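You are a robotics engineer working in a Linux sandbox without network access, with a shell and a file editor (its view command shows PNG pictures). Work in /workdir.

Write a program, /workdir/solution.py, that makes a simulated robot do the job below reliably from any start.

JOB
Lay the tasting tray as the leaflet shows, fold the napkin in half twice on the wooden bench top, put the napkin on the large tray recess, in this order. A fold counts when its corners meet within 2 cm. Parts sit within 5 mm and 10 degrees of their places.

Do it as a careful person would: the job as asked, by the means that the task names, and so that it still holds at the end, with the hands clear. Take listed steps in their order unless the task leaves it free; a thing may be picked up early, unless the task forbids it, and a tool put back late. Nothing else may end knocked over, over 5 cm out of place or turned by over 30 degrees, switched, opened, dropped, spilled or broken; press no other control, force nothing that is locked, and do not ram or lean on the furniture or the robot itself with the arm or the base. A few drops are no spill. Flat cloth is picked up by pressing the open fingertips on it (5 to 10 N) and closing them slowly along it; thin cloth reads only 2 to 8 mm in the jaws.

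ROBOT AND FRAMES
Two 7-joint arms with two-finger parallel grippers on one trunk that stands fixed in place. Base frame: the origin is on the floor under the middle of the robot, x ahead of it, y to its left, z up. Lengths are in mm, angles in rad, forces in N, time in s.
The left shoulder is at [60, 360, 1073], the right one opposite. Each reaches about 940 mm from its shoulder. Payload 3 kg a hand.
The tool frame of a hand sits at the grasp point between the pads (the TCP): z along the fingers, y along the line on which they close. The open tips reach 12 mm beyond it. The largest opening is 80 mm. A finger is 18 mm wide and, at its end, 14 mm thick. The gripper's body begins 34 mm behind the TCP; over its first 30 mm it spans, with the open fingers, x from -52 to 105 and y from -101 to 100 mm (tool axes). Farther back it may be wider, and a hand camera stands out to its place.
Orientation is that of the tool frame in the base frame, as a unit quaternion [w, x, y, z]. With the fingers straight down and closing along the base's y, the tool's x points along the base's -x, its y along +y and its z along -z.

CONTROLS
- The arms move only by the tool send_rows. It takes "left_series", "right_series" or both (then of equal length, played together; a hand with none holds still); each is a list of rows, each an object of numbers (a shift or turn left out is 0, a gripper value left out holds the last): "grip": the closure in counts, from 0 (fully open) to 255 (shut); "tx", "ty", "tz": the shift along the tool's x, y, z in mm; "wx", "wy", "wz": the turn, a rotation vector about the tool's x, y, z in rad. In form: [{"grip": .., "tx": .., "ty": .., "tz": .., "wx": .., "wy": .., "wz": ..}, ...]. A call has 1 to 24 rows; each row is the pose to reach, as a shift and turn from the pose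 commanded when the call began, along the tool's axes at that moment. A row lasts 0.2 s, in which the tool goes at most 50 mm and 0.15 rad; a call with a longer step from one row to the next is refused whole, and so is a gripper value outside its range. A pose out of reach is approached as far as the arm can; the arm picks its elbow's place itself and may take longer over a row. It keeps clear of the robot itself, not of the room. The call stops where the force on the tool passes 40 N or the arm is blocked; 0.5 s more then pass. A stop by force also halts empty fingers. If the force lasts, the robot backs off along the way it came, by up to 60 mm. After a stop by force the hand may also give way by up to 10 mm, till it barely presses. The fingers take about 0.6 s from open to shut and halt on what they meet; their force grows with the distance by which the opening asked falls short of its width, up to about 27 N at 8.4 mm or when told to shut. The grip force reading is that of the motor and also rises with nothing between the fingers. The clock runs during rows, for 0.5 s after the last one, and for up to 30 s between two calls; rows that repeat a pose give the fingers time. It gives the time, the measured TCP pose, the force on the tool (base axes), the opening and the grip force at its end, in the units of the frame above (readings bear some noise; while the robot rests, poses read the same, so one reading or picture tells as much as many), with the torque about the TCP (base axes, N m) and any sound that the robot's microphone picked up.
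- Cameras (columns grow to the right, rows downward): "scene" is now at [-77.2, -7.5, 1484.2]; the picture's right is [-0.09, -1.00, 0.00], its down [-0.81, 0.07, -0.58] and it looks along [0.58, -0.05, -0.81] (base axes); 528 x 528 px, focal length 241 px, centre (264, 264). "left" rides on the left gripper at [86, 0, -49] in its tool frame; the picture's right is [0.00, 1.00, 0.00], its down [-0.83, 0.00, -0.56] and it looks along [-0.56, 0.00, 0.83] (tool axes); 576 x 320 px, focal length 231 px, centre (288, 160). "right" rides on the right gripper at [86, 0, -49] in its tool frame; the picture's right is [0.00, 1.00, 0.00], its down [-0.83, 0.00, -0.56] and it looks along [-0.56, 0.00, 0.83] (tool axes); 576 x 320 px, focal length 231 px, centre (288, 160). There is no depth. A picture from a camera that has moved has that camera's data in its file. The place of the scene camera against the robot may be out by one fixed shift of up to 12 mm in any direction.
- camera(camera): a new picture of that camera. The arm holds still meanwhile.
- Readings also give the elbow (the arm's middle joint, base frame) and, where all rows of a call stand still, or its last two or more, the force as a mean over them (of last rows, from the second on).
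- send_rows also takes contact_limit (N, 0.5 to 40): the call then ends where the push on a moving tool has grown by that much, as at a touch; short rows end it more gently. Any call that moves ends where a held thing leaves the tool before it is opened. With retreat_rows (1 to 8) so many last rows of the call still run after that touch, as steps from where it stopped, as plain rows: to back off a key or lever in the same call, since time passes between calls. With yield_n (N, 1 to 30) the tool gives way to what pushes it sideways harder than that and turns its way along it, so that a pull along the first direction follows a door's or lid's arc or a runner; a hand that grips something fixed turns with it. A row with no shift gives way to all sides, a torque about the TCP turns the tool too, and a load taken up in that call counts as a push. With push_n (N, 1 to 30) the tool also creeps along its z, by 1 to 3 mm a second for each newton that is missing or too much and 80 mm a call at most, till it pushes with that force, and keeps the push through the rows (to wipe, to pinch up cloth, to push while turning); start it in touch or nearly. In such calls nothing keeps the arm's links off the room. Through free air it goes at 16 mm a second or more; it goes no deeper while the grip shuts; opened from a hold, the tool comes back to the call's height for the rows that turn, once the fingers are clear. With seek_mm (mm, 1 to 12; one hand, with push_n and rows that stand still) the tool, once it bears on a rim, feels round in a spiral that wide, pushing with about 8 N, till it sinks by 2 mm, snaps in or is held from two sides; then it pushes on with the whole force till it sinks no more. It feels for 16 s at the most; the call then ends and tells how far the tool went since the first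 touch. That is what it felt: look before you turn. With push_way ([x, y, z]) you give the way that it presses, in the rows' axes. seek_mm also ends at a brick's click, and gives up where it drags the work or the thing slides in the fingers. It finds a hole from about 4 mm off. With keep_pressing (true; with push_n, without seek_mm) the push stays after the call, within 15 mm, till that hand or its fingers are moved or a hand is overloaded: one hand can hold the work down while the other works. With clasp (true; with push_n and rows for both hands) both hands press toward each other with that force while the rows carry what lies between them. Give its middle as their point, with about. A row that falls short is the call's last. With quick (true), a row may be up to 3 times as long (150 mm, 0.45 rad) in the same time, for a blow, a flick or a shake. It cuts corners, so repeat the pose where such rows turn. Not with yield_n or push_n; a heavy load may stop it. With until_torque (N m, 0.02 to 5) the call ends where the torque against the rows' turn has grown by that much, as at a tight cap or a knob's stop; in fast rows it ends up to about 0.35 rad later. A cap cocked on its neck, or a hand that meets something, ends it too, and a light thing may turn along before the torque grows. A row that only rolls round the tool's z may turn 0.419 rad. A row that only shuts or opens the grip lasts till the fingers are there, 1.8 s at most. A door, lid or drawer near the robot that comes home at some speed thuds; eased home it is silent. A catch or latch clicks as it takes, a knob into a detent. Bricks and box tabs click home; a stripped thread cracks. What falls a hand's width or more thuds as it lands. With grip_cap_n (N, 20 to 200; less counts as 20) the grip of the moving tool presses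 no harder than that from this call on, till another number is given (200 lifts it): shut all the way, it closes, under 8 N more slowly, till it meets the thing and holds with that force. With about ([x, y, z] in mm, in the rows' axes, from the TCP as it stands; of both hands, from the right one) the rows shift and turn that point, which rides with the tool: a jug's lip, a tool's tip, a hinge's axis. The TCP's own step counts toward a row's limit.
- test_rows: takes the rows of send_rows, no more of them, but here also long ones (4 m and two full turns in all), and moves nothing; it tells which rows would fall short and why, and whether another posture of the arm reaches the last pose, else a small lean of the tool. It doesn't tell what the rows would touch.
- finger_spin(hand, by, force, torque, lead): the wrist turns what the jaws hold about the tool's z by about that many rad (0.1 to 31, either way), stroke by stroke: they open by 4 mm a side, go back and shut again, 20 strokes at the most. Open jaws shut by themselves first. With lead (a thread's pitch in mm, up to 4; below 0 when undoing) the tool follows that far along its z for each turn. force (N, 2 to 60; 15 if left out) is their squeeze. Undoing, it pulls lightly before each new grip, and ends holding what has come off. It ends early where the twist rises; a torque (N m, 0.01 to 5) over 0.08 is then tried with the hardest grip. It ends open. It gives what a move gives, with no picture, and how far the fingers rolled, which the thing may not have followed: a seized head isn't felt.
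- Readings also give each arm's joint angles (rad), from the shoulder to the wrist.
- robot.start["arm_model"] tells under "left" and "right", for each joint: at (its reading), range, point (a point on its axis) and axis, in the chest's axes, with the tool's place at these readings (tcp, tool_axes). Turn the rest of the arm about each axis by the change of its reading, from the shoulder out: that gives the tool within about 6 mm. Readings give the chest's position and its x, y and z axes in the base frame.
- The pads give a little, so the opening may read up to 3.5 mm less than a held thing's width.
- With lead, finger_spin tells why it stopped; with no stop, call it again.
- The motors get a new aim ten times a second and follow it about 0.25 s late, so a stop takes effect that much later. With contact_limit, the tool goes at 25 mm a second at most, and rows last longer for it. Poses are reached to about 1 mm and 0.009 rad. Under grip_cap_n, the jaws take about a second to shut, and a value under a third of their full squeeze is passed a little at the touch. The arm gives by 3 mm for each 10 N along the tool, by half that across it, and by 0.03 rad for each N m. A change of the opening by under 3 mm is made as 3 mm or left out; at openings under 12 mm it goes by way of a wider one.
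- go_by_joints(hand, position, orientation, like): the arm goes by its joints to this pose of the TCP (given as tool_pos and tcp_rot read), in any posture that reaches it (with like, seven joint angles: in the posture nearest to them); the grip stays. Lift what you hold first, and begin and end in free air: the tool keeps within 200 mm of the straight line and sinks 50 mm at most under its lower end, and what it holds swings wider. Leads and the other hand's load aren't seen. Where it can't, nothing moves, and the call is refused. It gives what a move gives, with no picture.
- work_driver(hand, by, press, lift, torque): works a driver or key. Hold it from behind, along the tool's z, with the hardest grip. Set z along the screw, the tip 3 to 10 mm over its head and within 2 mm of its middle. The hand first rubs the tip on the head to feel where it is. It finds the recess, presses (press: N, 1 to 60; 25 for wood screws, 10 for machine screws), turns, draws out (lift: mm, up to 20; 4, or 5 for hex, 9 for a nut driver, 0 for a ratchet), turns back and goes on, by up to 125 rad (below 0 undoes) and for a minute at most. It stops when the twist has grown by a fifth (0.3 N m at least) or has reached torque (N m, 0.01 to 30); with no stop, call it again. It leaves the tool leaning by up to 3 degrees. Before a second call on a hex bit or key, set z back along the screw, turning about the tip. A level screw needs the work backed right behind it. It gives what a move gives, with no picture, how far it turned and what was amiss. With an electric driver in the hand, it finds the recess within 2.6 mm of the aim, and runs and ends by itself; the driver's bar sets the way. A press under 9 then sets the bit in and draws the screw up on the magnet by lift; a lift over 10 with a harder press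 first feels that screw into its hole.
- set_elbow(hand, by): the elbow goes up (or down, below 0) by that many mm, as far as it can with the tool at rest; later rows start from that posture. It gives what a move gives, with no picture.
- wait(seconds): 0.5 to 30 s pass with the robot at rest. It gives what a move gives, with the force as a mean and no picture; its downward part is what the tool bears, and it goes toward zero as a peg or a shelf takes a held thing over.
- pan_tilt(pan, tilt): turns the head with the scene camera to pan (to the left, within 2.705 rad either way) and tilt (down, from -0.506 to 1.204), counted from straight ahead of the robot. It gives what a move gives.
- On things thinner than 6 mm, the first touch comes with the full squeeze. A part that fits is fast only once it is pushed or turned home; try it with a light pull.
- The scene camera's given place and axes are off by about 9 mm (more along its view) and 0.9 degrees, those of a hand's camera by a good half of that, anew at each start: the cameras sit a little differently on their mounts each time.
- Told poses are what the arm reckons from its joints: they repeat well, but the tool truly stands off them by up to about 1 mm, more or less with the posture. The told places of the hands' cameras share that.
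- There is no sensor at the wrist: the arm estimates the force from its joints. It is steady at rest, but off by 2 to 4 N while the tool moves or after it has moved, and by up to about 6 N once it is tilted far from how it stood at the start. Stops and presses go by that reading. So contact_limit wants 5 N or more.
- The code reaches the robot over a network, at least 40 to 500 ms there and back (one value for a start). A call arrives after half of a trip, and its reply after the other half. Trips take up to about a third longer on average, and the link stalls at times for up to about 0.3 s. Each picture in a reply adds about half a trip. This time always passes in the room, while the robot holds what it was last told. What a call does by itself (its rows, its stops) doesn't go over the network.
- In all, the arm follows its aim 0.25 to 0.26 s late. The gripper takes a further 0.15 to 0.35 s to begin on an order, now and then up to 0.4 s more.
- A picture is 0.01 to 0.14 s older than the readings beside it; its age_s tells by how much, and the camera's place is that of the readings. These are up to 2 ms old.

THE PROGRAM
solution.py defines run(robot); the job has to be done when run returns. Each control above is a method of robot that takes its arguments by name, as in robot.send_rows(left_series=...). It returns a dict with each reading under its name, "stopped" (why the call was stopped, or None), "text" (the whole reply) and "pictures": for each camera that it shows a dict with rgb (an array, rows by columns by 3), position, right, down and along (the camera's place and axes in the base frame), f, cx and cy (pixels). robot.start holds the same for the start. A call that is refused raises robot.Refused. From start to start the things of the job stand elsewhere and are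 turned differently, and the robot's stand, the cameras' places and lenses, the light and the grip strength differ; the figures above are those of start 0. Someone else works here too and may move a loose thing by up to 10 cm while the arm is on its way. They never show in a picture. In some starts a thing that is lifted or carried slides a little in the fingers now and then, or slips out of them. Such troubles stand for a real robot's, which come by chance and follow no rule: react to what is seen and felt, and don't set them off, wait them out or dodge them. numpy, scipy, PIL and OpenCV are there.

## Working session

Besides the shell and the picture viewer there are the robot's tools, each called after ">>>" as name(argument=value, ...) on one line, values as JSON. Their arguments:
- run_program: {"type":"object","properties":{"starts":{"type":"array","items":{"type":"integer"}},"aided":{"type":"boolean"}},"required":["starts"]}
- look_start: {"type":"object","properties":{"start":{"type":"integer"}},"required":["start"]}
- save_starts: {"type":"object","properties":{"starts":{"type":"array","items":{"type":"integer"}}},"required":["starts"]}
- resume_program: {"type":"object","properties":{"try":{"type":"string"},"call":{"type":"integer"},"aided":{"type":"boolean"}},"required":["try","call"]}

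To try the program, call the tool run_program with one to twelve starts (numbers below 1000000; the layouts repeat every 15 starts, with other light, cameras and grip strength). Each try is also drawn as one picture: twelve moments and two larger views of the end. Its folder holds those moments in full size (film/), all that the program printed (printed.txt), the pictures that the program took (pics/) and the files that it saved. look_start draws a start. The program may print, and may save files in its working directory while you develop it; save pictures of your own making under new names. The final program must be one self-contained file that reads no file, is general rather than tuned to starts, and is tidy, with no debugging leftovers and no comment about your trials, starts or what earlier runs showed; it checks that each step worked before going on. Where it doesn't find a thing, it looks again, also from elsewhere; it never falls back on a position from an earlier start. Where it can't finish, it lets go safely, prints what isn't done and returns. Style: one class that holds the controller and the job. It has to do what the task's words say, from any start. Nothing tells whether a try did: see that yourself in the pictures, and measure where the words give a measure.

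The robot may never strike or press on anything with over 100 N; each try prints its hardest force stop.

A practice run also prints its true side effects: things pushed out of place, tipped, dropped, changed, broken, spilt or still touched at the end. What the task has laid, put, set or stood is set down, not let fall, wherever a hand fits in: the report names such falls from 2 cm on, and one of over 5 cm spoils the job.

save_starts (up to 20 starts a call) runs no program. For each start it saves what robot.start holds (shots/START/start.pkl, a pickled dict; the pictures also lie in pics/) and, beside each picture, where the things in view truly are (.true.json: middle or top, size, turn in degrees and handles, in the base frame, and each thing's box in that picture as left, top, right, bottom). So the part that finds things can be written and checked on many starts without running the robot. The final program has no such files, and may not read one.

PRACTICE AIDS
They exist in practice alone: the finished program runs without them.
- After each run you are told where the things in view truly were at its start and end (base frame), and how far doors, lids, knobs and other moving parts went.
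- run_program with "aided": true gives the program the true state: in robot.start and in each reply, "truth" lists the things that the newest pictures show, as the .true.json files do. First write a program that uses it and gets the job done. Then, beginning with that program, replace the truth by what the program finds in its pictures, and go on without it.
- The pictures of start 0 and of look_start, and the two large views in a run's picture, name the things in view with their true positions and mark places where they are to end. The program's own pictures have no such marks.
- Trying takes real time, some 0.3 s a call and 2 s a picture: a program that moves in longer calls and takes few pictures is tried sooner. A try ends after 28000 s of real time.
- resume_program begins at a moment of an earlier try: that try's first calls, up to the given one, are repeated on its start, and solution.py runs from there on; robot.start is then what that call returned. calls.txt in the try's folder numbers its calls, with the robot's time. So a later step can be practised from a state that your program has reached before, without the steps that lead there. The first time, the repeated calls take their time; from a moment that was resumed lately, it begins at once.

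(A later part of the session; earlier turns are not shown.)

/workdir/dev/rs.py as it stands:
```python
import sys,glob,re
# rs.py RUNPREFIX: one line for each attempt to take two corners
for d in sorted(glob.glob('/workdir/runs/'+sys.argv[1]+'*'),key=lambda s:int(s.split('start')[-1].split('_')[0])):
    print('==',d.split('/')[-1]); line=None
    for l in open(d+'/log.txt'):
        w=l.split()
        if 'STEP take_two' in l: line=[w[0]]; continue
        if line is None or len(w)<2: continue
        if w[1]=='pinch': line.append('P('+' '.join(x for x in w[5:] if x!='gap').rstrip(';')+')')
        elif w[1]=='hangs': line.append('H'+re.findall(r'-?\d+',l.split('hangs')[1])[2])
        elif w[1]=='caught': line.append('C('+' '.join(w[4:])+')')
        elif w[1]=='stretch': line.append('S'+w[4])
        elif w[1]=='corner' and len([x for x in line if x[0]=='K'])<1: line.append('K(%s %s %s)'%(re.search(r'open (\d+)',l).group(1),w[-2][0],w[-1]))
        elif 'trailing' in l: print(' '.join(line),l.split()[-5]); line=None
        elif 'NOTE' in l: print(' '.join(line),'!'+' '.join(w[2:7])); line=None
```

>>> run_program(starts=[0,1,2,3,4,5,6,7,8,11,12,13], aided=true)

```text
start 0: the program ran to its end; ended at 388 s after 246 calls; force stops 0; side effects: none; picture: runs/042_start0/film.png
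truly, at the start (base frame, mm): tasting tray middle [801.0, -197.0, 747.0], turned -90.0 degrees; flavour card middle [612.0, 190.0, 773.0], turned -82.0 degrees; iced petit four middle [612.0, -121.0, 763.0], turned -117.0 degrees; iced petit four middle [702.0, 166.0, 758.0], turned -60.0 degrees; iced petit four middle [611.0, -215.0, 763.0], turned 45.0 degrees; iced petit four middle [672.0, 90.0, 761.0], turned -90.0 degrees; cake fork middle [572.0, -366.0, 746.0], turned 0.0 degrees; cake fork middle [639.0, -364.0, 746.0], turned 15.0 degrees; napkin middle [824.0, 244.0, 758.0], its own corners [[816.0, 341.0, 741.0], [766.0, 268.0, 741.0], [832.0, 112.0, 741.0], [938.0, 290.0, 741.0]], 35% lying open; wooden bench top top [874.0, 370.0, 740.0], turned -90.0 degrees; large tray recess top [802.0, -95.0, 749.0], turned -90.0 degrees; clothes peg middle [642.0, 395.0, 748.0], turned -10.0 degrees; sample plate middle [635.0, -83.0, 743.0], turned -90.0 degrees
truly, at the end (base frame, mm): tasting tray middle [801.0, -197.0, 747.0], turned -90.0 degrees; flavour card middle [662.0, 173.0, 743.0], turned -90.0 degrees; iced petit four middle [612.0, -121.0, 763.0], turned -117.0 degrees; iced petit four middle [813.0, -307.0, 767.0], turned -1.0 degrees; iced petit four middle [611.0, -215.0, 763.0], turned 45.0 degrees; iced petit four middle [744.0, -305.0, 766.0], turned 179.0 degrees; cake fork middle [572.0, -366.0, 746.0], turned 0.0 degrees; cake fork middle [639.0, -364.0, 746.0], turned 15.0 degrees; napkin middle [824.0, 244.0, 758.0], its own corners [[816.0, 341.0, 741.0], [766.0, 268.0, 741.0], [832.0, 112.0, 741.0], [938.0, 290.0, 741.0]], 35% lying open; wooden bench top top [874.0, 370.0, 740.0], turned -90.0 degrees; large tray recess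 top [802.0, -95.0, 749.0], turned -90.0 degrees; clothes peg middle [642.0, 395.0, 748.0], turned -10.0 degrees; teal t-shirt middle [819.0, 640.0, 742.0], its own corners (two of the hem, then the upper outer ends) [[587.0, 806.0, 742.0], [587.0, 473.0, 742.0], [933.0, 387.0, 743.0], [933.0, 892.0, 743.0]], the middle of its top edge [1021.0, 640.0, 742.0], 100% lying open

start 1: the program ran to its end; ended at 1207 s after 541 calls; force stops 0; side effects: class tee was pushed out of place; picture: runs/042_start1/film.png
truly, at the start (base frame, mm): tasting tray middle [841.0, -161.0, 747.0], turned -91.0 degrees; flavour card middle [689.0, 194.0, 773.0], turned -77.0 degrees; iced petit four middle [628.0, -146.0, 763.0], turned 91.0 degrees; iced petit four middle [603.0, 19.0, 761.0], turned -89.0 degrees; iced petit four middle [671.0, -231.0, 763.0], turned 85.0 degrees; iced petit four middle [628.0, -49.0, 763.0], turned 78.0 degrees; cake fork middle [594.0, -339.0, 746.0], turned 163.0 degrees; cake fork middle [692.0, -365.0, 746.0], turned 1.0 degrees; napkin middle [769.0, 231.0, 757.0], its own corners [[746.0, 321.0, 742.0], [732.0, 242.0, 749.0], [831.0, 117.0, 741.0], [781.0, 278.0, 761.0]], 25% lying open; wooden bench top top [874.0, 370.0, 740.0], turned -90.0 degrees; large tray recess top [843.0, -59.0, 749.0], turned -91.0 degrees; clothes peg middle [642.0, 395.0, 748.0], turned -10.0 degrees; sample plate middle [654.0, -90.0, 743.0], turned -91.0 degrees
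truly, at the end (base frame, mm): tasting tray middle [841.0, -161.0, 747.0], turned -91.0 degrees; flavour card middle [918.0, -264.0, 782.0], turned -91.0 degrees; iced petit four middle [628.0, -146.0, 763.0], turned 91.0 degrees; iced petit four middle [603.0, 19.0, 761.0], turned -89.0 degrees; iced petit four middle [671.0, -231.0, 763.0], turned 85.0 degrees; iced petit four middle [628.0, -49.0, 763.0], turned 78.0 degrees; cake fork middle [594.0, -339.0, 746.0], turned 163.0 degrees; cake fork middle [692.0, -365.0, 746.0], turned 1.0 degrees; napkin middle [750.0, 242.0, 747.0], its own corners [[756.0, 327.0, 760.0], [812.0, 301.0, 760.0], [829.0, 315.0, 748.0], [799.0, 329.0, 745.0]], 26% lying open; wooden bench top top [874.0, 370.0, 740.0], turned -90.0 degrees; large tray recess top [843.0, -59.0, 749.0], turned -91.0 degrees; clothes peg middle [659.0, 317.0, 748.0], turned -8.0 degrees; teal t-shirt middle [851.0, 493.0, 747.0], its own corners (two of the hem, then the upper outer ends) [[638.0, 631.0, 742.0], [698.0, 320.0, 753.0], [872.0, 315.0, 743.0], [944.0, 732.0, 742.0]], the middle of its top edge [1018.0, 480.0, 742.0], 79% lying open; sample plate middle [654.0, -90.0, 743.0], turned -91.0 degrees

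start 2: the program ran to its end; ended at 1285 s after 524 calls; force stops 0; side effects: none; picture: runs/042_start2/film.png
truly, at the start (base frame, mm): tasting tray middle [805.0, -197.0, 747.0], turned -92.0 degrees; flavour card middle [628.0, 268.0, 773.0], turned -88.0 degrees; iced petit four middle [627.0, 34.0, 763.0], turned 53.0 degrees; iced petit four middle [581.0, -43.0, 762.0], turned 166.0 degrees; iced petit four middle [648.0, -64.0, 763.0], turned -3.0 degrees; iced petit four middle [713.0, 152.0, 757.0], turned 164.0 degrees; cake fork middle [584.0, -343.0, 746.0], turned -7.0 degrees; cake fork middle [638.0, -362.0, 746.0], turned 2.0 degrees; napkin middle [815.0, 249.0, 760.0], its own corners [[804.0, 341.0, 742.0], [786.0, 246.0, 741.0], [837.0, 108.0, 741.0], [889.0, 300.0, 741.0]], 25% lying open; wooden bench top top [874.0, 370.0, 740.0], turned -90.0 degrees; large tray recess top [809.0, -95.0, 749.0], turned -92.0 degrees; clothes peg middle [642.0, 395.0, 748.0], turned -10.0 degrees; sample plate middle [626.0, -105.0, 743.0], turned -92.0 degrees
truly, at the end (base frame, mm): tasting tray middle [805.0, -197.0, 747.0], turned -92.0 degrees; iced petit four middle [627.0, 34.0, 763.0], turned 54.0 degrees; iced petit four middle [581.0, -43.0, 762.0], turned 166.0 degrees; iced petit four middle [648.0, -64.0, 763.0], turned -3.0 degrees; napkin middle [753.0, 142.0, 753.0], its own corners [[576.0, 197.0, 747.0], [857.0, 128.0, 741.0], [753.0, 104.0, 757.0], [689.0, 96.0, 760.0]], 31% lying open; wooden bench top top [874.0, 370.0, 740.0], turned -90.0 degrees; large tray recess top [809.0, -95.0, 749.0], turned -92.0 degrees; sample plate middle [626.0, -105.0, 743.0], turned -92.0 degrees; clothes peg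 middle [642.0, 395.0, 748.0], turned -10.0 degrees; leaflet middle [1058.0, -88.0, 873.0], turned -83.0 degrees

start 3: the program ran to its end; ended at 1212 s after 616 calls; force stops 0; side effects: tas napkin is still touched; picture: runs/042_start3/film.png
truly, at the start (base frame, mm): tasting tray middle [815.0, -215.0, 747.0], turned -92.0 degrees; flavour card middle [618.0, 234.0, 773.0], turned -113.0 degrees; iced petit four middle [654.0, 51.0, 763.0], turned 81.0 degrees; iced petit four middle [741.0, 73.0, 758.0], turned 92.0 degrees; iced petit four middle [649.0, -227.0, 763.0], turned -15.0 degrees; iced petit four middle [580.0, -169.0, 761.0], turned -64.0 degrees; cake fork middle [615.0, -368.0, 746.0], turned 1.0 degrees; cake fork middle [648.0, -345.0, 746.0], turned 0.0 degrees; napkin middle [816.0, 236.0, 756.0], its own corners [[796.0, 327.0, 741.0], [765.0, 253.0, 741.0], [818.0, 109.0, 741.0], [924.0, 284.0, 741.0]], 36% lying open; wooden bench top top [874.0, 370.0, 740.0], turned -90.0 degrees; large tray recess top [818.0, -113.0, 749.0], turned -92.0 degrees; sample plate middle [634.0, -102.0, 743.0], turned -94.0 degrees; clothes peg middle [642.0, 395.0, 748.0], turned -10.0 degrees
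truly, at the end (base frame, mm): tasting tray middle [815.0, -215.0, 747.0], turned -92.0 degrees; napkin middle [754.0, 106.0, 756.0], its own corners [[704.0, 152.0, 742.0], [577.0, 131.0, 750.0], [799.0, 191.0, 746.0], [757.0, 117.0, 847.0]], 37% lying open; wooden bench top top [874.0, 370.0, 740.0], turned -90.0 degrees; sample plate middle [635.0, -86.0, 743.0], turned -93.0 degrees; leaflet middle [1067.0, -5.0, 873.0], turned -88.0 degrees; clothes peg middle [642.0, 395.0, 748.0], turned -10.0 degrees

start 4: the program ran to its end; ended at 1318 s after 581 calls; force stops 0; side effects: tas napkin is still touched; picture: runs/042_start4/film.png
truly, at the start (base frame, mm): tasting tray middle [800.0, -234.0, 747.0], turned -87.0 degrees; flavour card middle [593.0, 83.0, 773.0], turned -107.0 degrees; iced petit four middle [627.0, -184.0, 763.0], turned -86.0 degrees; iced petit four middle [728.0, 38.0, 758.0], turned -138.0 degrees; iced petit four middle [600.0, -265.0, 763.0], turned -76.0 degrees; iced petit four middle [575.0, -31.0, 761.0], turned -74.0 degrees; cake fork middle [597.0, -411.0, 746.0], turned 11.0 degrees; cake fork middle [645.0, -391.0, 746.0], turned 6.0 degrees; napkin middle [822.0, 156.0, 758.0], its own corners [[801.0, 248.0, 741.0], [767.0, 168.0, 741.0], [824.0, -15.0, 741.0], [858.0, 207.0, 743.0]], 31% lying open; wooden bench top top [874.0, 320.0, 740.0], turned -90.0 degrees; large tray recess top [794.0, -133.0, 749.0], turned -87.0 degrees; sample plate middle [627.0, -145.0, 743.0], turned -90.0 degrees; clothes peg middle [642.0, 345.0, 748.0], turned -10.0 degrees
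truly, at the end (base frame, mm): tasting tray middle [800.0, -234.0, 747.0], turned -87.0 degrees; iced petit four middle [575.0, -31.0, 761.0], turned -74.0 degrees; napkin middle [769.0, 87.0, 759.0], its own corners [[579.0, 115.0, 748.0], [799.0, 73.0, 746.0], [744.0, 100.0, 824.0], [773.0, 152.0, 741.0]], 31% lying open; wooden bench top top [874.0, 320.0, 740.0], turned -90.0 degrees; large tray recess top [794.0, -133.0, 749.0], turned -87.0 degrees; sample plate middle [627.0, -145.0, 743.0], turned -90.0 degrees; leaflet middle [1058.0, -50.0, 873.0], turned -89.0 degrees; clothes peg middle [642.0, 345.0, 748.0], turned -10.0 degrees

start 5: the program ran to its end; ended at 1162 s after 602 calls; force stops 2, the hardest at 40 N; side effects: none; picture: runs/042_start5/film.png
truly, at the start (base frame, mm): tasting tray middle [815.0, -287.0, 747.0], turned -87.0 degrees; flavour card middle [618.0, 69.0, 773.0], turned -102.0 degrees; iced petit four middle [654.0, -252.0, 763.0], turned 78.0 degrees; iced petit four middle [626.0, -328.0, 764.0], turned -173.0 degrees; iced petit four middle [673.0, 92.0, 757.0], turned 168.0 degrees; iced petit four middle [585.0, -136.0, 762.0], turned -9.0 degrees; cake fork middle [563.0, -325.0, 746.0], turned 177.0 degrees; cake fork middle [659.0, -440.0, 746.0], turned 4.0 degrees; napkin middle [812.0, 108.0, 758.0], its own corners [[796.0, 202.0, 742.0], [768.0, 112.0, 741.0], [843.0, -27.0, 741.0], [853.0, 147.0, 745.0]], 27% lying open; wooden bench top top [874.0, 270.0, 740.0], turned -90.0 degrees; large tray recess top [811.0, -185.0, 749.0], turned -87.0 degrees; clothes peg middle [642.0, 295.0, 748.0], turned -10.0 degrees
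truly, at the end (base frame, mm): tasting tray middle [815.0, -287.0, 747.0], turned -87.0 degrees; flavour card middle [898.0, -384.0, 782.0], turned -87.0 degrees; iced petit four middle [654.0, -252.0, 763.0], turned 78.0 degrees; iced petit four middle [626.0, -328.0, 764.0], turned -173.0 degrees; iced petit four middle [759.0, -333.0, 766.0], turned 2.0 degrees; iced petit four middle [585.0, -136.0, 762.0], turned -9.0 degrees; cake fork middle [563.0, -325.0, 746.0], turned 177.0 degrees; cake fork middle [659.0, -440.0, 746.0], turned 4.0 degrees; napkin middle [771.0, 55.0, 751.0], its own corners [[674.0, -10.0, 743.0], [677.0, 112.0, 744.0], [730.0, 3.0, 744.0], [722.0, 27.0, 776.0]], 24% lying open; wooden bench top top [874.0, 270.0, 740.0], turned -90.0 degrees; large tray recess top [810.0, -185.0, 749.0], turned -87.0 degrees; clothes peg middle [642.0, 295.0, 748.0], turned -10.0 degrees; leaflet middle [1057.0, -94.0, 873.0], turned -88.0 degrees; sample plate middle [627.0, -195.0, 743.0], turned -90.0 degrees

start 6: the program ran to its end; ended at 1335 s after 569 calls; force stops 0; side effects: none; picture: runs/042_start6/film.png
truly, at the start (base frame, mm): tasting tray middle [819.0, -194.0, 747.0], turned -90.0 degrees; flavour card middle [628.0, 165.0, 773.0], turned -91.0 degrees; iced petit four middle [685.0, 114.0, 757.0], turned -142.0 degrees; iced petit four middle [586.0, -42.0, 762.0], turned -171.0 degrees; iced petit four middle [621.0, -228.0, 763.0], turned -170.0 degrees; iced petit four middle [681.0, 244.0, 757.0], turned 95.0 degrees; cake fork middle [586.0, -365.0, 746.0], turned -161.0 degrees; cake fork middle [663.0, -347.0, 746.0], turned -3.0 degrees; napkin middle [826.0, 265.0, 759.0], its own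 corners [[808.0, 359.0, 741.0], [784.0, 275.0, 741.0], [862.0, 129.0, 741.0], [912.0, 313.0, 741.0]], 25% lying open; wooden bench top top [874.0, 370.0, 740.0], turned -90.0 degrees; large tray recess top [818.0, -92.0, 749.0], turned -90.0 degrees; clothes peg middle [642.0, 395.0, 748.0], turned -10.0 degrees; sample plate middle [634.0, -106.0, 743.0], turned -86.0 degrees
truly, at the end (base frame, mm): tasting tray middle [818.0, -194.0, 747.0], turned -90.0 degrees; iced petit four middle [586.0, -42.0, 762.0], turned -171.0 degrees; napkin middle [771.0, 133.0, 749.0], its own corners [[729.0, 150.0, 751.0], [706.0, 157.0, 756.0], [594.0, 179.0, 742.0], [741.0, 185.0, 760.0]], 26% lying open; wooden bench top top [874.0, 370.0, 740.0], turned -90.0 degrees; sample plate middle [634.0, -106.0, 743.0], turned -86.0 degrees; leaflet middle [1066.0, -23.0, 873.0], turned -88.0 degrees; clothes peg middle [642.0, 395.0, 748.0], turned -10.0 degrees

start 7: the program ran to its end; ended at 1209 s after 671 calls; force stops 1, the hardest at 40 N; side effects: none; picture: runs/042_start7/film.png
truly, at the start (base frame, mm): tasting tray middle [794.0, -167.0, 747.0], turned -90.0 degrees; flavour card middle [689.0, 221.0, 773.0], turned -78.0 degrees; iced petit four middle [616.0, -33.0, 763.0], turned -145.0 degrees; iced petit four middle [582.0, 67.0, 762.0], turned -64.0 degrees; iced petit four middle [627.0, -160.0, 763.0], turned -86.0 degrees; iced petit four middle [726.0, 131.0, 757.0], turned -85.0 degrees; cake fork middle [601.0, -288.0, 746.0], turned 2.0 degrees; cake fork middle [645.0, -303.0, 746.0], turned -1.0 degrees; napkin middle [820.0, 261.0, 756.0], its own corners [[786.0, 373.0, 741.0], [776.0, 286.0, 741.0], [840.0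, 144.0, 741.0], [935.0, 329.0, 741.0]], 37% lying open; wooden bench top top [874.0, 420.0, 740.0], turned -90.0 degrees; large tray recess top [794.0, -65.0, 749.0], turned -90.0 degrees; sample plate middle [626.0, -45.0, 743.0], turned -89.0 degrees; clothes peg middle [642.0, 445.0, 748.0], turned -10.0 degrees
truly, at the end (base frame, mm): tasting tray middle [794.0, -167.0, 747.0], turned -90.0 degrees; flavour card middle [873.0, -266.0, 782.0], turned -90.0 degrees; iced petit four middle [620.0, -29.0, 763.0], turned -152.0 degrees; napkin middle [798.0, 264.0, 755.0], its own corners [[706.0, 243.0, 741.0], [852.0, 392.0, 747.0], [840.0, 383.0, 750.0], [716.0, 259.0, 775.0]], 21% lying open; wooden bench top top [874.0, 420.0, 740.0], turned -90.0 degrees; clothes peg middle [642.0, 445.0, 748.0], turned -10.0 degrees; sample plate middle [626.0, -45.0, 743.0], turned -89.0 degrees; teal t-shirt middle [819.0, 690.0, 742.0], its own corners (two of the hem, then the upper outer ends) [[587.0, 856.0, 742.0], [587.0, 523.0, 742.0], [933.0, 437.0, 743.0], [933.0, 942.0, 743.0]], the middle of its top edge [1021.0, 690.0, 742.0], 100% lying open; leaflet middle [1024.0, -72.0, 873.0], turned -91.0 degrees

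start 8: the program ran to its end; ended at 1246 s after 605 calls; force stops 0; side effects: none; picture: runs/042_start8/film.png
truly, at the start (base frame, mm): tasting tray middle [808.0, -216.0, 747.0], turned -89.0 degrees; flavour card middle [621.0, 129.0, 773.0], turned -114.0 degrees; iced petit four middle [597.0, 26.0, 763.0], turned -76.0 degrees; iced petit four middle [692.0, 211.0, 758.0], turned -57.0 degrees; iced petit four middle [608.0, -232.0, 763.0], turned 130.0 degrees; iced petit four middle [617.0, -125.0, 763.0], turned -164.0 degrees; cake fork middle [601.0, -367.0, 746.0], turned 8.0 degrees; cake fork middle [655.0, -343.0, 746.0], turned -1.0 degrees; napkin middle [818.0, 253.0, 755.0], its own corners [[824.0, 341.0, 742.0], [795.0, 259.0, 741.0], [839.0, 111.0, 742.0], [912.0, 281.0, 741.0]], 26% lying open; wooden bench top top [874.0, 370.0, 740.0], turned -90.0 degrees; large tray recess top [806.0, -114.0, 749.0], turned -89.0 degrees; clothes peg middle [642.0, 395.0, 748.0], turned -10.0 degrees; sample plate middle [624.0, -100.0, 743.0], turned -87.0 degrees
truly, at the end (base frame, mm): tasting tray middle [808.0, -216.0, 747.0], turned -89.0 degrees; iced petit four middle [617.0, -125.0, 763.0], turned -164.0 degrees; cake fork middle [601.0, -367.0, 746.0], turned 8.0 degrees; napkin middle [710.0, 121.0, 753.0], its own corners [[796.0, 127.0, 749.0], [733.0, 79.0, 740.0], [529.0, 145.0, 732.0], [698.0, 247.0, 748.0]], 31% lying open; wooden bench top top [874.0, 370.0, 740.0], turned -90.0 degrees; large tray recess top [806.0, -114.0, 749.0], turned -89.0 degrees; sample plate middle [624.0, -100.0, 743.0], turned -87.0 degrees; clothes peg middle [642.0, 395.0, 748.0], turned -10.0 degrees; leaflet middle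 [1071.0, -86.0, 873.0], turned -87.0 degrees

start 11: the program ran to its end; ended at 1223 s after 586 calls; force stops 0; side effects: none; picture: runs/042_start11/film.png
truly, at the start (base frame, mm): tasting tray middle [802.0, -195.0, 747.0], turned -92.0 degrees; flavour card middle [642.0, 214.0, 773.0], turned -106.0 degrees; iced petit four middle [627.0, -134.0, 763.0], turned -86.0 degrees; iced petit four middle [595.0, -62.0, 764.0], turned 7.0 degrees; iced petit four middle [597.0, -199.0, 763.0], turned -29.0 degrees; iced petit four middle [730.0, 84.0, 757.0], turned 115.0 degrees; cake fork middle [603.0, -347.0, 746.0], turned -1.0 degrees; cake fork middle [648.0, -365.0, 746.0], turned -178.0 degrees; napkin middle [828.0, 239.0, 756.0], its own corners [[828.0, 339.0, 741.0], [780.0, 252.0, 741.0], [849.0, 113.0, 742.0], [926.0, 282.0, 741.0]], 31% lying open; wooden bench top top [874.0, 370.0, 740.0], turned -90.0 degrees; large tray recess top [806.0, -93.0, 749.0], turned -92.0 degrees; clothes peg middle [642.0, 395.0, 748.0], turned -10.0 degrees; sample plate middle [627.0, -95.0, 743.0], turned -90.0 degrees
truly, at the end (base frame, mm): tasting tray middle [802.0, -195.0, 747.0], turned -92.0 degrees; iced petit four middle [627.0, -134.0, 763.0], turned -86.0 degrees; iced petit four middle [595.0, -62.0, 764.0], turned 7.0 degrees; napkin middle [729.0, 151.0, 749.0], its own corners [[780.0, 57.0, 741.0], [579.0, 264.0, 744.0], [718.0, 176.0, 745.0], [769.0, 99.0, 755.0]], 37% lying open; wooden bench top top [874.0, 370.0, 740.0], turned -90.0 degrees; sample plate middle [627.0, -95.0, 743.0], turned -90.0 degrees; clothes peg middle [642.0, 395.0, 748.0], turned -10.0 degrees; leaflet middle [1070.0, -124.0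, 873.0], turned -94.0 degrees

start 12: the program ran to its end; ended at 1236 s after 671 calls; force stops 0; side effects: none; picture: runs/042_start12/film.png
truly, at the start (base frame, mm): tasting tray middle [814.0, -221.0, 747.0], turned -87.0 degrees; flavour card middle [586.0, 122.0, 773.0], turned -93.0 degrees; iced petit four middle [596.0, -189.0, 763.0], turned 151.0 degrees; iced petit four middle [615.0, -117.0, 764.0], turned 109.0 degrees; iced petit four middle [638.0, -263.0, 763.0], turned -178.0 degrees; iced petit four middle [677.0, 72.0, 757.0], turned -145.0 degrees; cake fork middle [611.0, -384.0, 746.0], turned -3.0 degrees; cake fork middle [663.0, -387.0, 746.0], turned 3.0 degrees; napkin middle [821.0, 174.0, 753.0], its own corners [[807.0, 261.0, 742.0], [799.0, 169.0, 741.0], [850.0, 37.0, 741.0], [897.0, 237.0, 741.0]], 29% lying open; wooden bench top top [874.0, 320.0, 740.0], turned -90.0 degrees; large tray recess top [809.0, -119.0, 749.0], turned -87.0 degrees; clothes peg middle [642.0, 345.0, 748.0], turned -10.0 degrees; sample plate middle [613.0, -147.0, 743.0], turned -88.0 degrees
truly, at the end (base frame, mm): tasting tray middle [814.0, -221.0, 747.0], turned -87.0 degrees; iced petit four middle [615.0, -117.0, 764.0], turned 109.0 degrees; napkin middle [736.0, 133.0, 751.0], its own corners [[544.0, 183.0, 748.0], [755.0, 41.0, 746.0], [754.0, 87.0, 755.0], [740.0, 93.0, 741.0]], 28% lying open; wooden bench top top [874.0, 320.0, 740.0], turned -90.0 degrees; clothes peg middle [642.0, 345.0, 748.0], turned -10.0 degrees; sample plate middle [613.0, -147.0, 743.0], turned -88.0 degrees; leaflet middle [1076.0, -44.0, 873.0], turned -87.0 degrees

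start 13: the program ran to its end; ended at 1458 s after 773 calls; force stops 2, the hardest at 40 N; side effects: none; picture: runs/042_start13/film.png
truly, at the start (base frame, mm): tasting tray middle [823.0, -244.0, 747.0], turned -87.0 degrees; flavour card middle [622.0, 136.0, 773.0], turned -87.0 degrees; iced petit four middle [598.0, -51.0, 763.0], turned 70.0 degrees; iced petit four middle [684.0, 110.0, 758.0], turned -48.0 degrees; iced petit four middle [650.0, -261.0, 763.0], turned 79.0 degrees; iced petit four middle [647.0, -119.0, 763.0], turned -26.0 degrees; cake fork middle [560.0, -189.0, 746.0], turned 180.0 degrees; cake fork middle [610.0, -376.0, 746.0], turned 153.0 degrees; napkin middle [808.0, 211.0, 757.0], its own corners [[813.0, 298.0, 742.0], [771.0, 222.0, 741.0], [844.0, 76.0, 741.0], [897.0, 252.0, 741.0]], 26% lying open; wooden bench top top [874.0, 320.0, 740.0], turned -90.0 degrees; large tray recess top [817.0, -142.0, 749.0], turned -87.0 degrees; sample plate middle [627.0, -145.0, 743.0], turned -90.0 degrees; clothes peg middle [642.0, 345.0, 748.0], turned -10.0 degrees
truly, at the end (base frame, mm): tasting tray middle [824.0, -246.0, 747.0], turned -88.0 degrees; iced petit four middle [598.0, -51.0, 763.0], turned 70.0 degrees; iced petit four middle [647.0, -119.0, 763.0], turned -26.0 degrees; cake fork middle [560.0, -189.0, 746.0], turned 180.0 degrees; napkin middle [711.0, 103.0, 750.0], its own corners [[519.0, 139.0, 772.0], [699.0, 131.0, 740.0], [778.0, 48.0, 782.0], [696.0, 155.0, 755.0]], 34% lying open; wooden bench top top [874.0, 320.0, 740.0], turned -90.0 degrees; large tray recess top [820.0, -144.0, 749.0], turned -88.0 degrees; sample plate middle [627.0, -145.0, 743.0], turned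 -90.0 degrees; clothes peg middle [642.0, 345.0, 748.0], turned -10.0 degrees; leaflet middle [1064.0, -175.0, 873.0], turned -91.0 degrees
```

```bash
cd /workdir/dev; python3 rs.py 042 | cut -c1-125; grep -h "STOP" ../runs/042_start{5,7,13}/log.txt | grep -v "chg" | cut -c1-170
```

```text
== 042_start0
== 042_start1
126 P(5.4 c2@43) H-340 C(c0@23) S367 K(113 T c3@8) P(2.2 c3@17 c1@45) S253 TT
521 P(1.9 c0@122) H-280 H-280 C(c3@28) S296 !the napkin is not held
637 P(1.9 c1@55) H-353 C(c3@18) S381 K(79 T c0@5) P(8.1 c0@16 c2@22) !the pinch at a corner
794 P(29.4 c3@36) !the pinch at the napkin's
832 P(9.5 c3@33 c2@41) H-368 C(c0@26) S388 K(101 T c1@7) P(2.2 c1@1) S241 TT
== 042_start2
209 P(7.8 c1@74) H-382 C(c0@22) S389 K(95 T c3@1) P(2.0 c3@13) S245 TT
445 P(2.0 c2@64) H-347 C(c0@26) S377 K(87 T c1@2) P(2.0 c1@8 c3@29) S255 TF
672 P(2.0 c2@66) H-353 C(c0@22) S379 K(92 T c1@5) P(1.8 c1@13) S254 TF
910 P(2.0 c3@18) H-343 C(c1@8) S370 K(63 F c0@5) P(2.2 c0@24) S268 FT
1157 P(7.4 c1@46 c3@67) H-239 H-227 C(c2@26) S228 !the napkin is not held
== 042_start3
221 P(2.4 c3@64) H-299 H-289 C(c1@34) S327 K(84 T c0@1) P(2.1 c0@20) S251 TT
454 P(8.4 c2@81) H-280 H-275 C(c3@28 c0@59) S281 !the napkin is not held
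563 P(1.8 c1@65) H-355 C(c3@19) S383 K(103 T c2@11) P(2.1 c0@24 c2@24) S275 TT
850 P(2.1 c1@36 c0@49) H-347 H-347 C(c3@33) S370 K(96 T c0@5) P(7.0 c0@17 c2@23) !the pinch at a corner
1025 P(1.8 c1@57) H-342 C(c3@20) S367 K(94 T c0@8) P(2.4 c2@15 c0@20) S251 TF
== 042_start4
195 P(2.0 c2@69) H-350 C(c0@27) S380 K(95 T c3@2) P(2.0 c3@13 c1@47) S268 TT
499 P(1.9 c1@33 c0@35) H-331 C(c2@24 c3@58) S356 K(108 T c3@6) P(1.9 c3@26 c1@69) S238 TT
670 P(3.1 c1@56 c2@58) H-350 C(c0@33) S360 K(135 F c1@19) P(1.5 c3@27 c1@27) S234 TF
883 P(6.8 c2@64) H-362 C(c0@30 c3@53) S384 K(92 T c3@3) P(2.0 c3@15 c1@31) S254 TF
1102 P(3.1 c0@39 c1@67) H-338 C(c2@31) S353 K(95 T c3@5) P(2.0 c3@17 c1@38) S260 FT
== 042_start5
169 P(2.1 c2@51) H-295 H-293 C(c0@28) S331 K(95 T c3@1) P(2.0 c3@14 c1@39) S269 TT
381 P(8.8 c1@54 c3@58) H-308 H-306 C(c0@35) S331 K(149 F c3@6) P(2.0 c3@27 c1@28) S268 FF
554 P(2.4 c3@40 c0@69) H-236 H-209 C(c2@26 c3@59) S199 !the napkin is not held
654 P(2.2 c0@81) H-326 C(c2@19) S352 K(101 T c1@3) P(2.1 c3@14 c1@18) S266 TT
1014 P(8.5 c3@116) H-256 H-251 C(c3@21 c2@54) S222 !the napkin is not held
1131 P(30.2 c3@92) !the pinch at the napkin's
== 042_start6
351 P(1.9 c2@71) H-284 H-278 C(c1@34 c0@34) S288 !the napkin is not held
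482 P(2.0 c2@70) H-362 C(c0@25) S377 K(91 T c3@1) P(1.9 c3@10 c1@30) S260 TT
722 P(2.6 c0@40 c1@43) H-314 H-304 H-304 H-304 !the hanging tip of the
898 P(3.4 c3@62) H-165 H-150 C(c1@80) S180 !the napkin is not held
1025 P(2.5 c1@18 c0@57) H-233 H-230 C(c0@27) S214 !the napkin is not held
1147 P(3.0 c2@69) H-337 C(c0@14) S350 K(108 T c1@9) P(2.2 c3@13 c1@18) S262 !the napkin is not in
== 042_start7
399 P(7.0 c3@70) H-300 H-298 C(c2@22 c1@23) S328 K(87 T c2@37) !a hand was stopped on
531 P(1.8 c3@38) H-334 C(c1@20 c2@48) S367 K(89 T c2@2) !a hand was stopped on
647 P(2.9 c2@23 c1@40) H-265 H-239 C(c3@26) S250 !the napkin is not held
754 P(2.2 c3@43) H-305 H-293 C(c1@57) S303 !the napkin is not held
854 P(2.2 c3@44 c2@62) H-262 H-257 C(c1@48 c0@65) S284 !the napkin is not held
955 P(8.5 c1@13) H-413 H-413 C(c3@26) S433 K(82 T c2@3) P(2.0 c2@17 c0@19) S256 TT
== 042_start8
335 P(2.8 c2@56) H-287 H-284 C(c0@20) S294 !the napkin is not held
449 P(2.0 c2@77) H-344 C(c0@21) S378 K(97 T c1@4) P(2.2 c1@13) S242 TT
679 P(2.2 c3@38 c0@44) H-359 C(c2@15) S379 K(96 T c1@3) P(2.0 c1@4 c3@21) S247 TT
987 P(2.5 c2@115) H-274 H-253 H-254 H-256 !the hanging tip of the
1143 P(2.2 c1@18 c0@22) H-233 H-197 C(c1@40 c0@57) S210 !the napkin is not held
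== 042_start11
182 P(2.2 c3@26) H-373 C(c1@30) S398 K(86 T c0@1) P(2.2 c2@14 c0@19) S244 TT
397 P(9.0 c1@101) H-278 H-272 C(c3@36) S303 !the napkin is not held
513 P(1.8 c1@82) H-337 C(c3@32 c0@53) S363 K(89 T c0@4) P(2.2 c0@24 c2@34) S242 TF
672 P(1.8 c1@71) H-335 C(c3@25) S368 K(117 F c0@16) P(2.2 c0@27 c1@51) S255 TT
882 P(9.4 c1@68) H-356 C(c2@21) S384 K(124 F c3@38) !the napkin's corner is not
1008 P(5.0 c3@69) H-262 H-268 C(c2@30) S294 !the napkin is not held
1121 P(1.4 c3@68) H-260 H-261 C(c0@25 c3@26) S269 !the napkin is not held
== 042_start12
154 P(2.1 c3@63) H-319 C(c1@17) S354 K(85 T c0@1) P(2.1 c0@20) S256 TT
386 P(9.2 c2@118) H-284 H-269 C(c0@32) S277 !the napkin is not held
493 P(1.9 c3@41) H-238 H-221 C(c3@17 c1@58) S235 !the napkin is not held
591 P(3.4 c2@55 c1@68) H-313 H-310 C(c3@25) S326 K(90 T c0@3) P(2.1 c0@22 c2@56) S263 TT
898 P(3.6 c1@115) H-280 H-271 C(c2@21 c3@61) S283 !the napkin is not held
1003 P(6.5 c2@81) H-277 H-277 C(c0@19) S278 !the napkin is not held
1105 P(2.7 c0@27) H-382 C(c2@21) S397 K(97 T c1@3) P(3.6 c3@4 c1@14) !the pinch at a corner
== 042_start13
165 P(1.9 c3@66) H-306 H-307 C(c1@25) S335 K(84 T c0@1) P(2.2 c0@20) S256 TT
381 P(30.2 c0@161) !the pinch at the napkin's
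406 P(3.1 c0@40 c3@59) H-360 C(c2@36) S387 K(84 T c1@2) P(1.9 c1@10) S242 TT
620 P(2.4 c1@131) H-270 H-255 H-254 H-254 !the hanging tip of the
761 P(29.8 c2@118) !the pinch at the napkin's
792 P(14.6 c2@85) H-296 H-295 C(c0@19) S328 K(128 F c3@14) P(1.9 c3@20 c1@27) S238 TF
968 P(7.7 c3@27 c0@37) H-269 H-263 C(c1@29) S255 !the napkin is not held
1068 P(30.2 c1@113) !the pinch at the napkin's
1098 P(1.9 c0@25 c3@63) H-313 H-310 C(c1@31) S342 K(93 T c0@4) P(2.2 c0@20 c2@29) S240 TT
1361 P(7.2 c0@147) H-245 H-244 C(c2@29 c1@31) S266 !the napkin is not held
143   STOP row 10 (right hand): F changed by as mu z [(800.1, [0.1, -1.0, 0.2])]
850   STOP row 6 (right hand): F passed its limit  z [(753.7, [0.8, 0.1, 1.5]), (753.4, [-2.6, -4.1, 3.3])]
852   STOP row 4 (right hand): F passed its limit  z [(753.7, [0.6, 0.2, 1.5]), (753.4, [-1.6, -2.3, -0.1])]
88   STOP row 22 (right hand): F changed by as mu z [(776.0, [1.2, -1.8, 1.2])]
128   STOP row 22 (right hand): F changed by as mu z [(776.1, [0.4, -0.2, -0.1])]
208   STOP row 21 (right hand): F changed by as mu z [(775.3, [3.4, -0.5, 1.2])]
373   STOP row 12 (right hand): F changed by as mu z [(796.6, [0.5, -0.1, 1.1])]
991   STOP row 6 (right hand): F passed its limit  z [(889.3, [0.5, -1.9, -0.7])]
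138   STOP row 11 (right hand): F changed by as mu z [(798.8, [0.7, 0.1, -0.5])]
395   STOP row 9 (left hand): the held thing left the tool; the comman z [(755.7, [-0.7, -0.8, 0.1])]
777   STOP row 10 (left hand): F passed its limit  z [(768.8, [-1.6, -1.2, 2.6])]
1082   STOP row 8 (left hand): the held thing left the tool; the comman z [(754.5, [-1.0, -0.2, 1.4])]
1274   STOP row 9 (left hand): the held thing left the tool; the comman z [(753.5, [-1.2, -0.5, 0.1]), (754.5, [0.4, 1.5, 0.1])]
1326   STOP row 9 (left hand): the held thing left the tool; the comman z [(753.9, [0.5, 0.0, -0.5]), (754.7, [1.0, 0.9, 0.0])]
1343   STOP row 7 (left hand): F passed its limit a z [(751.8, [-1.0, -0.6, -0.9]), (754.6, [0.3, 0.3, -1.2])]
```

```bash
cd /workdir/dev; grep -H " LAY " ../runs/042_*/log.txt | sed 's/.*start//; s/.log.txt:/ t/; s/ LAY//' | sort -k3,3f -k4,4 | cut -c1-90; grep -c REPINCH ../runs/042_*/log.txt | sed 's/.*start//; s/.log.txt//' | tr '\n' ' '
```

```text
12 t330 A d18 s246 sp15 0 -9 z 7 2 mv 1 8 | 1 -9 z 12 1 mv -11 0
13 t368 A d18 s268 sp0 0 7 z 10 1 mv -9 -11 | 17 16 z 15 17 mv -14 -8
11 t810 A first s255 sp9 -11 -3 z 1 9 mv -3 2 | -7 -3 z 14 1 mv -1 9
7 t1115 A first s256 sp7 2 -7 z 4 6 mv -2 1 | -13 -19 z 26 3 mv 8 1
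8 t610 A first s242 sp19 16 -4 z 2 1 mv -11 -7 | -12 -14 z 11 1 mv 6 14
11 t857 B d12 s275 sp0 1 -10 z 1 9 mv -1 1 | -1 8 z 7 1 mv -10 -2
11 t866 b d12 s275 sp0 0 -7 z 1 7 mv -1 2 | 20 15 z 5 1 mv -9 0
12 t365 B d12 s244 sp0 -9 -1 z 8 2 mv 0 1 | 4 6 z 11 6 mv -6 8
12 t373 b d12 s244 sp0 -11 -4 z 5 2 mv 0 1 | 9 8 z 8 4 mv -3 8
7 t1151 B d12 s276 sp0 1 -7 z 15 16 mv 1 12 | 26 39 z 17 4 mv 0 7
7 t1160 b d12 s276 sp0 4 -9 z 12 4 mv -2 15 | 36 42 z 17 3 mv 1 8
8 t652 B d18 s255 sp0 16 12 z 1 4 mv -23 -10 | -15 -15 z 15 1 mv 8 9
8 t663 b d18 s255 sp0 14 16 z 1 4 mv -23 -10 | -14 -13 z 13 1 mv 8 9
1 t278 B first s253 sp9 -1 -9 z 10 5 mv -3 3 | 2 -5 z 2 1 mv 7 10
1 t289 b first s253 sp9 0 -6 z 5 5 mv -3 3 | 1 -6 z 2 1 mv 8 9
13 t545 B first s242 sp13 11 -12 z 13 5 mv -7 0 | -5 1 z 2 1 mv -5 -7
13 t553 b first s242 sp13 7 -11 z 5 4 mv -6 0 | -5 6 z 1 1 mv -3 -5
3 t371 B first s251 sp6 -10 -2 z 11 13 mv 1 1 | -9 10 z 7 1 mv -7 -6
3 t379 b first s251 sp6 -12 -5 z 11 12 mv 0 1 | -6 9 z 12 1 mv -8 -6
1 t337 C d12 s270 sp1 -3 5 z 27 19 mv 4 0 | 7 -18 z 17 6 mv -12 4
1 t348 c d12 s270 sp1 -2 13 z 18 10 mv 2 -10 | 1 -13 z 7 6 mv -12 4
3 t431 C d12 s275 sp0 -17 -12 z 8 5 mv 5 9 | -13 10 z 15 13 mv 1 -6
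3 t440 c d12 s275 sp0 -19 -13 z 1 6 mv 5 12 | -15 17 z 1 1 mv -5 -10
13 t597 C d18 s263 sp0 3 -20 z 16 4 mv -1 25 | 13 -47 z 26 1 mv 4 9
13 t606 c d18 s263 sp0 2 -15 z 9 2 mv -1 27 | 13 -46 z 26 1 mv 4 9
7 t1199 C d18 s277 sp0 -4 -14 z 10 7 mv 1 16 | 3 -18 z 41 1 mv -1 1
7 t1205 c d18 s277 sp0 -5 -14 z 10 7 mv 1 16 | -1 -19 z 35 1 mv -1 1
12 t731 C first s263 sp9 -7 -10 z 5 8 mv 1 2 | 5 -2 z 5 1 mv -12 1
12 t739 c first s263 sp9 -5 -6 z 2 7 mv 2 3 | -4 -6 z 5 1 mv -12 1
6 t638 C first s260 sp11 7 0 z 3 2 mv -9 0 | -4 -6 z 4 2 mv 0 4
6 t650 c first s260 sp11 5 -2 z 2 2 mv -9 0 | -3 -4 z 3 2 mv 1 4
8 t824 C first s247 sp11 21 -7 z 16 7 mv -16 0 | -4 -12 z 10 1 mv 1 3
8 t836 c first s247 sp11 21 -6 z 15 6 mv -17 -1 | -6 -25 z 7 1 mv 0 2
12 t807 D d12 s246 sp1 -3 -2 z 7 5 mv -4 4 | 4 -5 z 10 3 mv -13 3
8 t915 D d12 s251 sp4 21 -14 z 22 9 mv -18 8 | 5 -15 z 13 3 mv -7 14
6 t703 D d18 s269 sp0 0 -5 z 8 1 mv 3 13 | -1 -9 z 7 2 mv 3 5
1 t1008 D first s247 sp10 23 -18 z 21 10 mv -5 0 | 11 1 z 10 1 mv -5 -3
13 t1258 D first s243 sp12 2 -3 z 11 5 mv -4 4 | -22 -32 z 33 1 mv 3 8
3 t698 D first s275 sp3 -3 0 z 6 1 mv -10 -5 | -12 -19 z 6 1 mv 8 11
5 t320 D first s269 sp6 -11 -8 z 4 1 mv 2 3 | 23 -7 z 5 1 mv -9 -4
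12 t889 E d12 s247 sp0 4 1 z 20 11 mv -24 -14 | 10 14 z 6 4 mv -16 -13
3 t748 E d12 s275 sp1 -13 19 z 13 11 mv -1 -23 | -13 -17 z 15 1 mv 8 22
8 t968 E d18 s256 sp0 4 17 z 26 1 mv -3 -10 | -4 -34 z 11 1 mv -4 21
11 t332 E first s244 sp19 10 -5 z 6 2 mv -8 2 | 11 2 z 3 1 mv -6 0
4 t350 E first s268 sp8 1 -1 z 2 1 mv -5 -2 | 19 -4 z 2 1 mv -15 -8
5 t802 E first s266 sp5 1 -4 z 21 4 mv -6 5 | 17 -13 z 58 5 mv -17 -12
5 t919 F d12 s263 sp0 -9 -15 z 4 1 mv -4 12 | -26 13 z 8 1 mv 25 -4
11 t381 F d18 s276 sp0 -4 2 z 14 1 mv 9 10 | -27 -15 z 6 3 mv 32 24
4 t482 F d18 s263 sp0 34 -30 z 27 15 mv -8 18 | -9 -12 z 15 1 mv 9 16
12 t289 F first s256 sp16 5 -6 z 7 2 mv -4 -4 | 13 3 z 8 1 mv 1 -2
13 t319 F first s256 sp11 1 -2 z 4 1 mv -7 -7 | -7 -8 z 6 1 mv 11 16
0:0 1:7 11:0 12:2 13:4 2:0 3:1 4:2 5:3 6:0 7:0 8:1 
```

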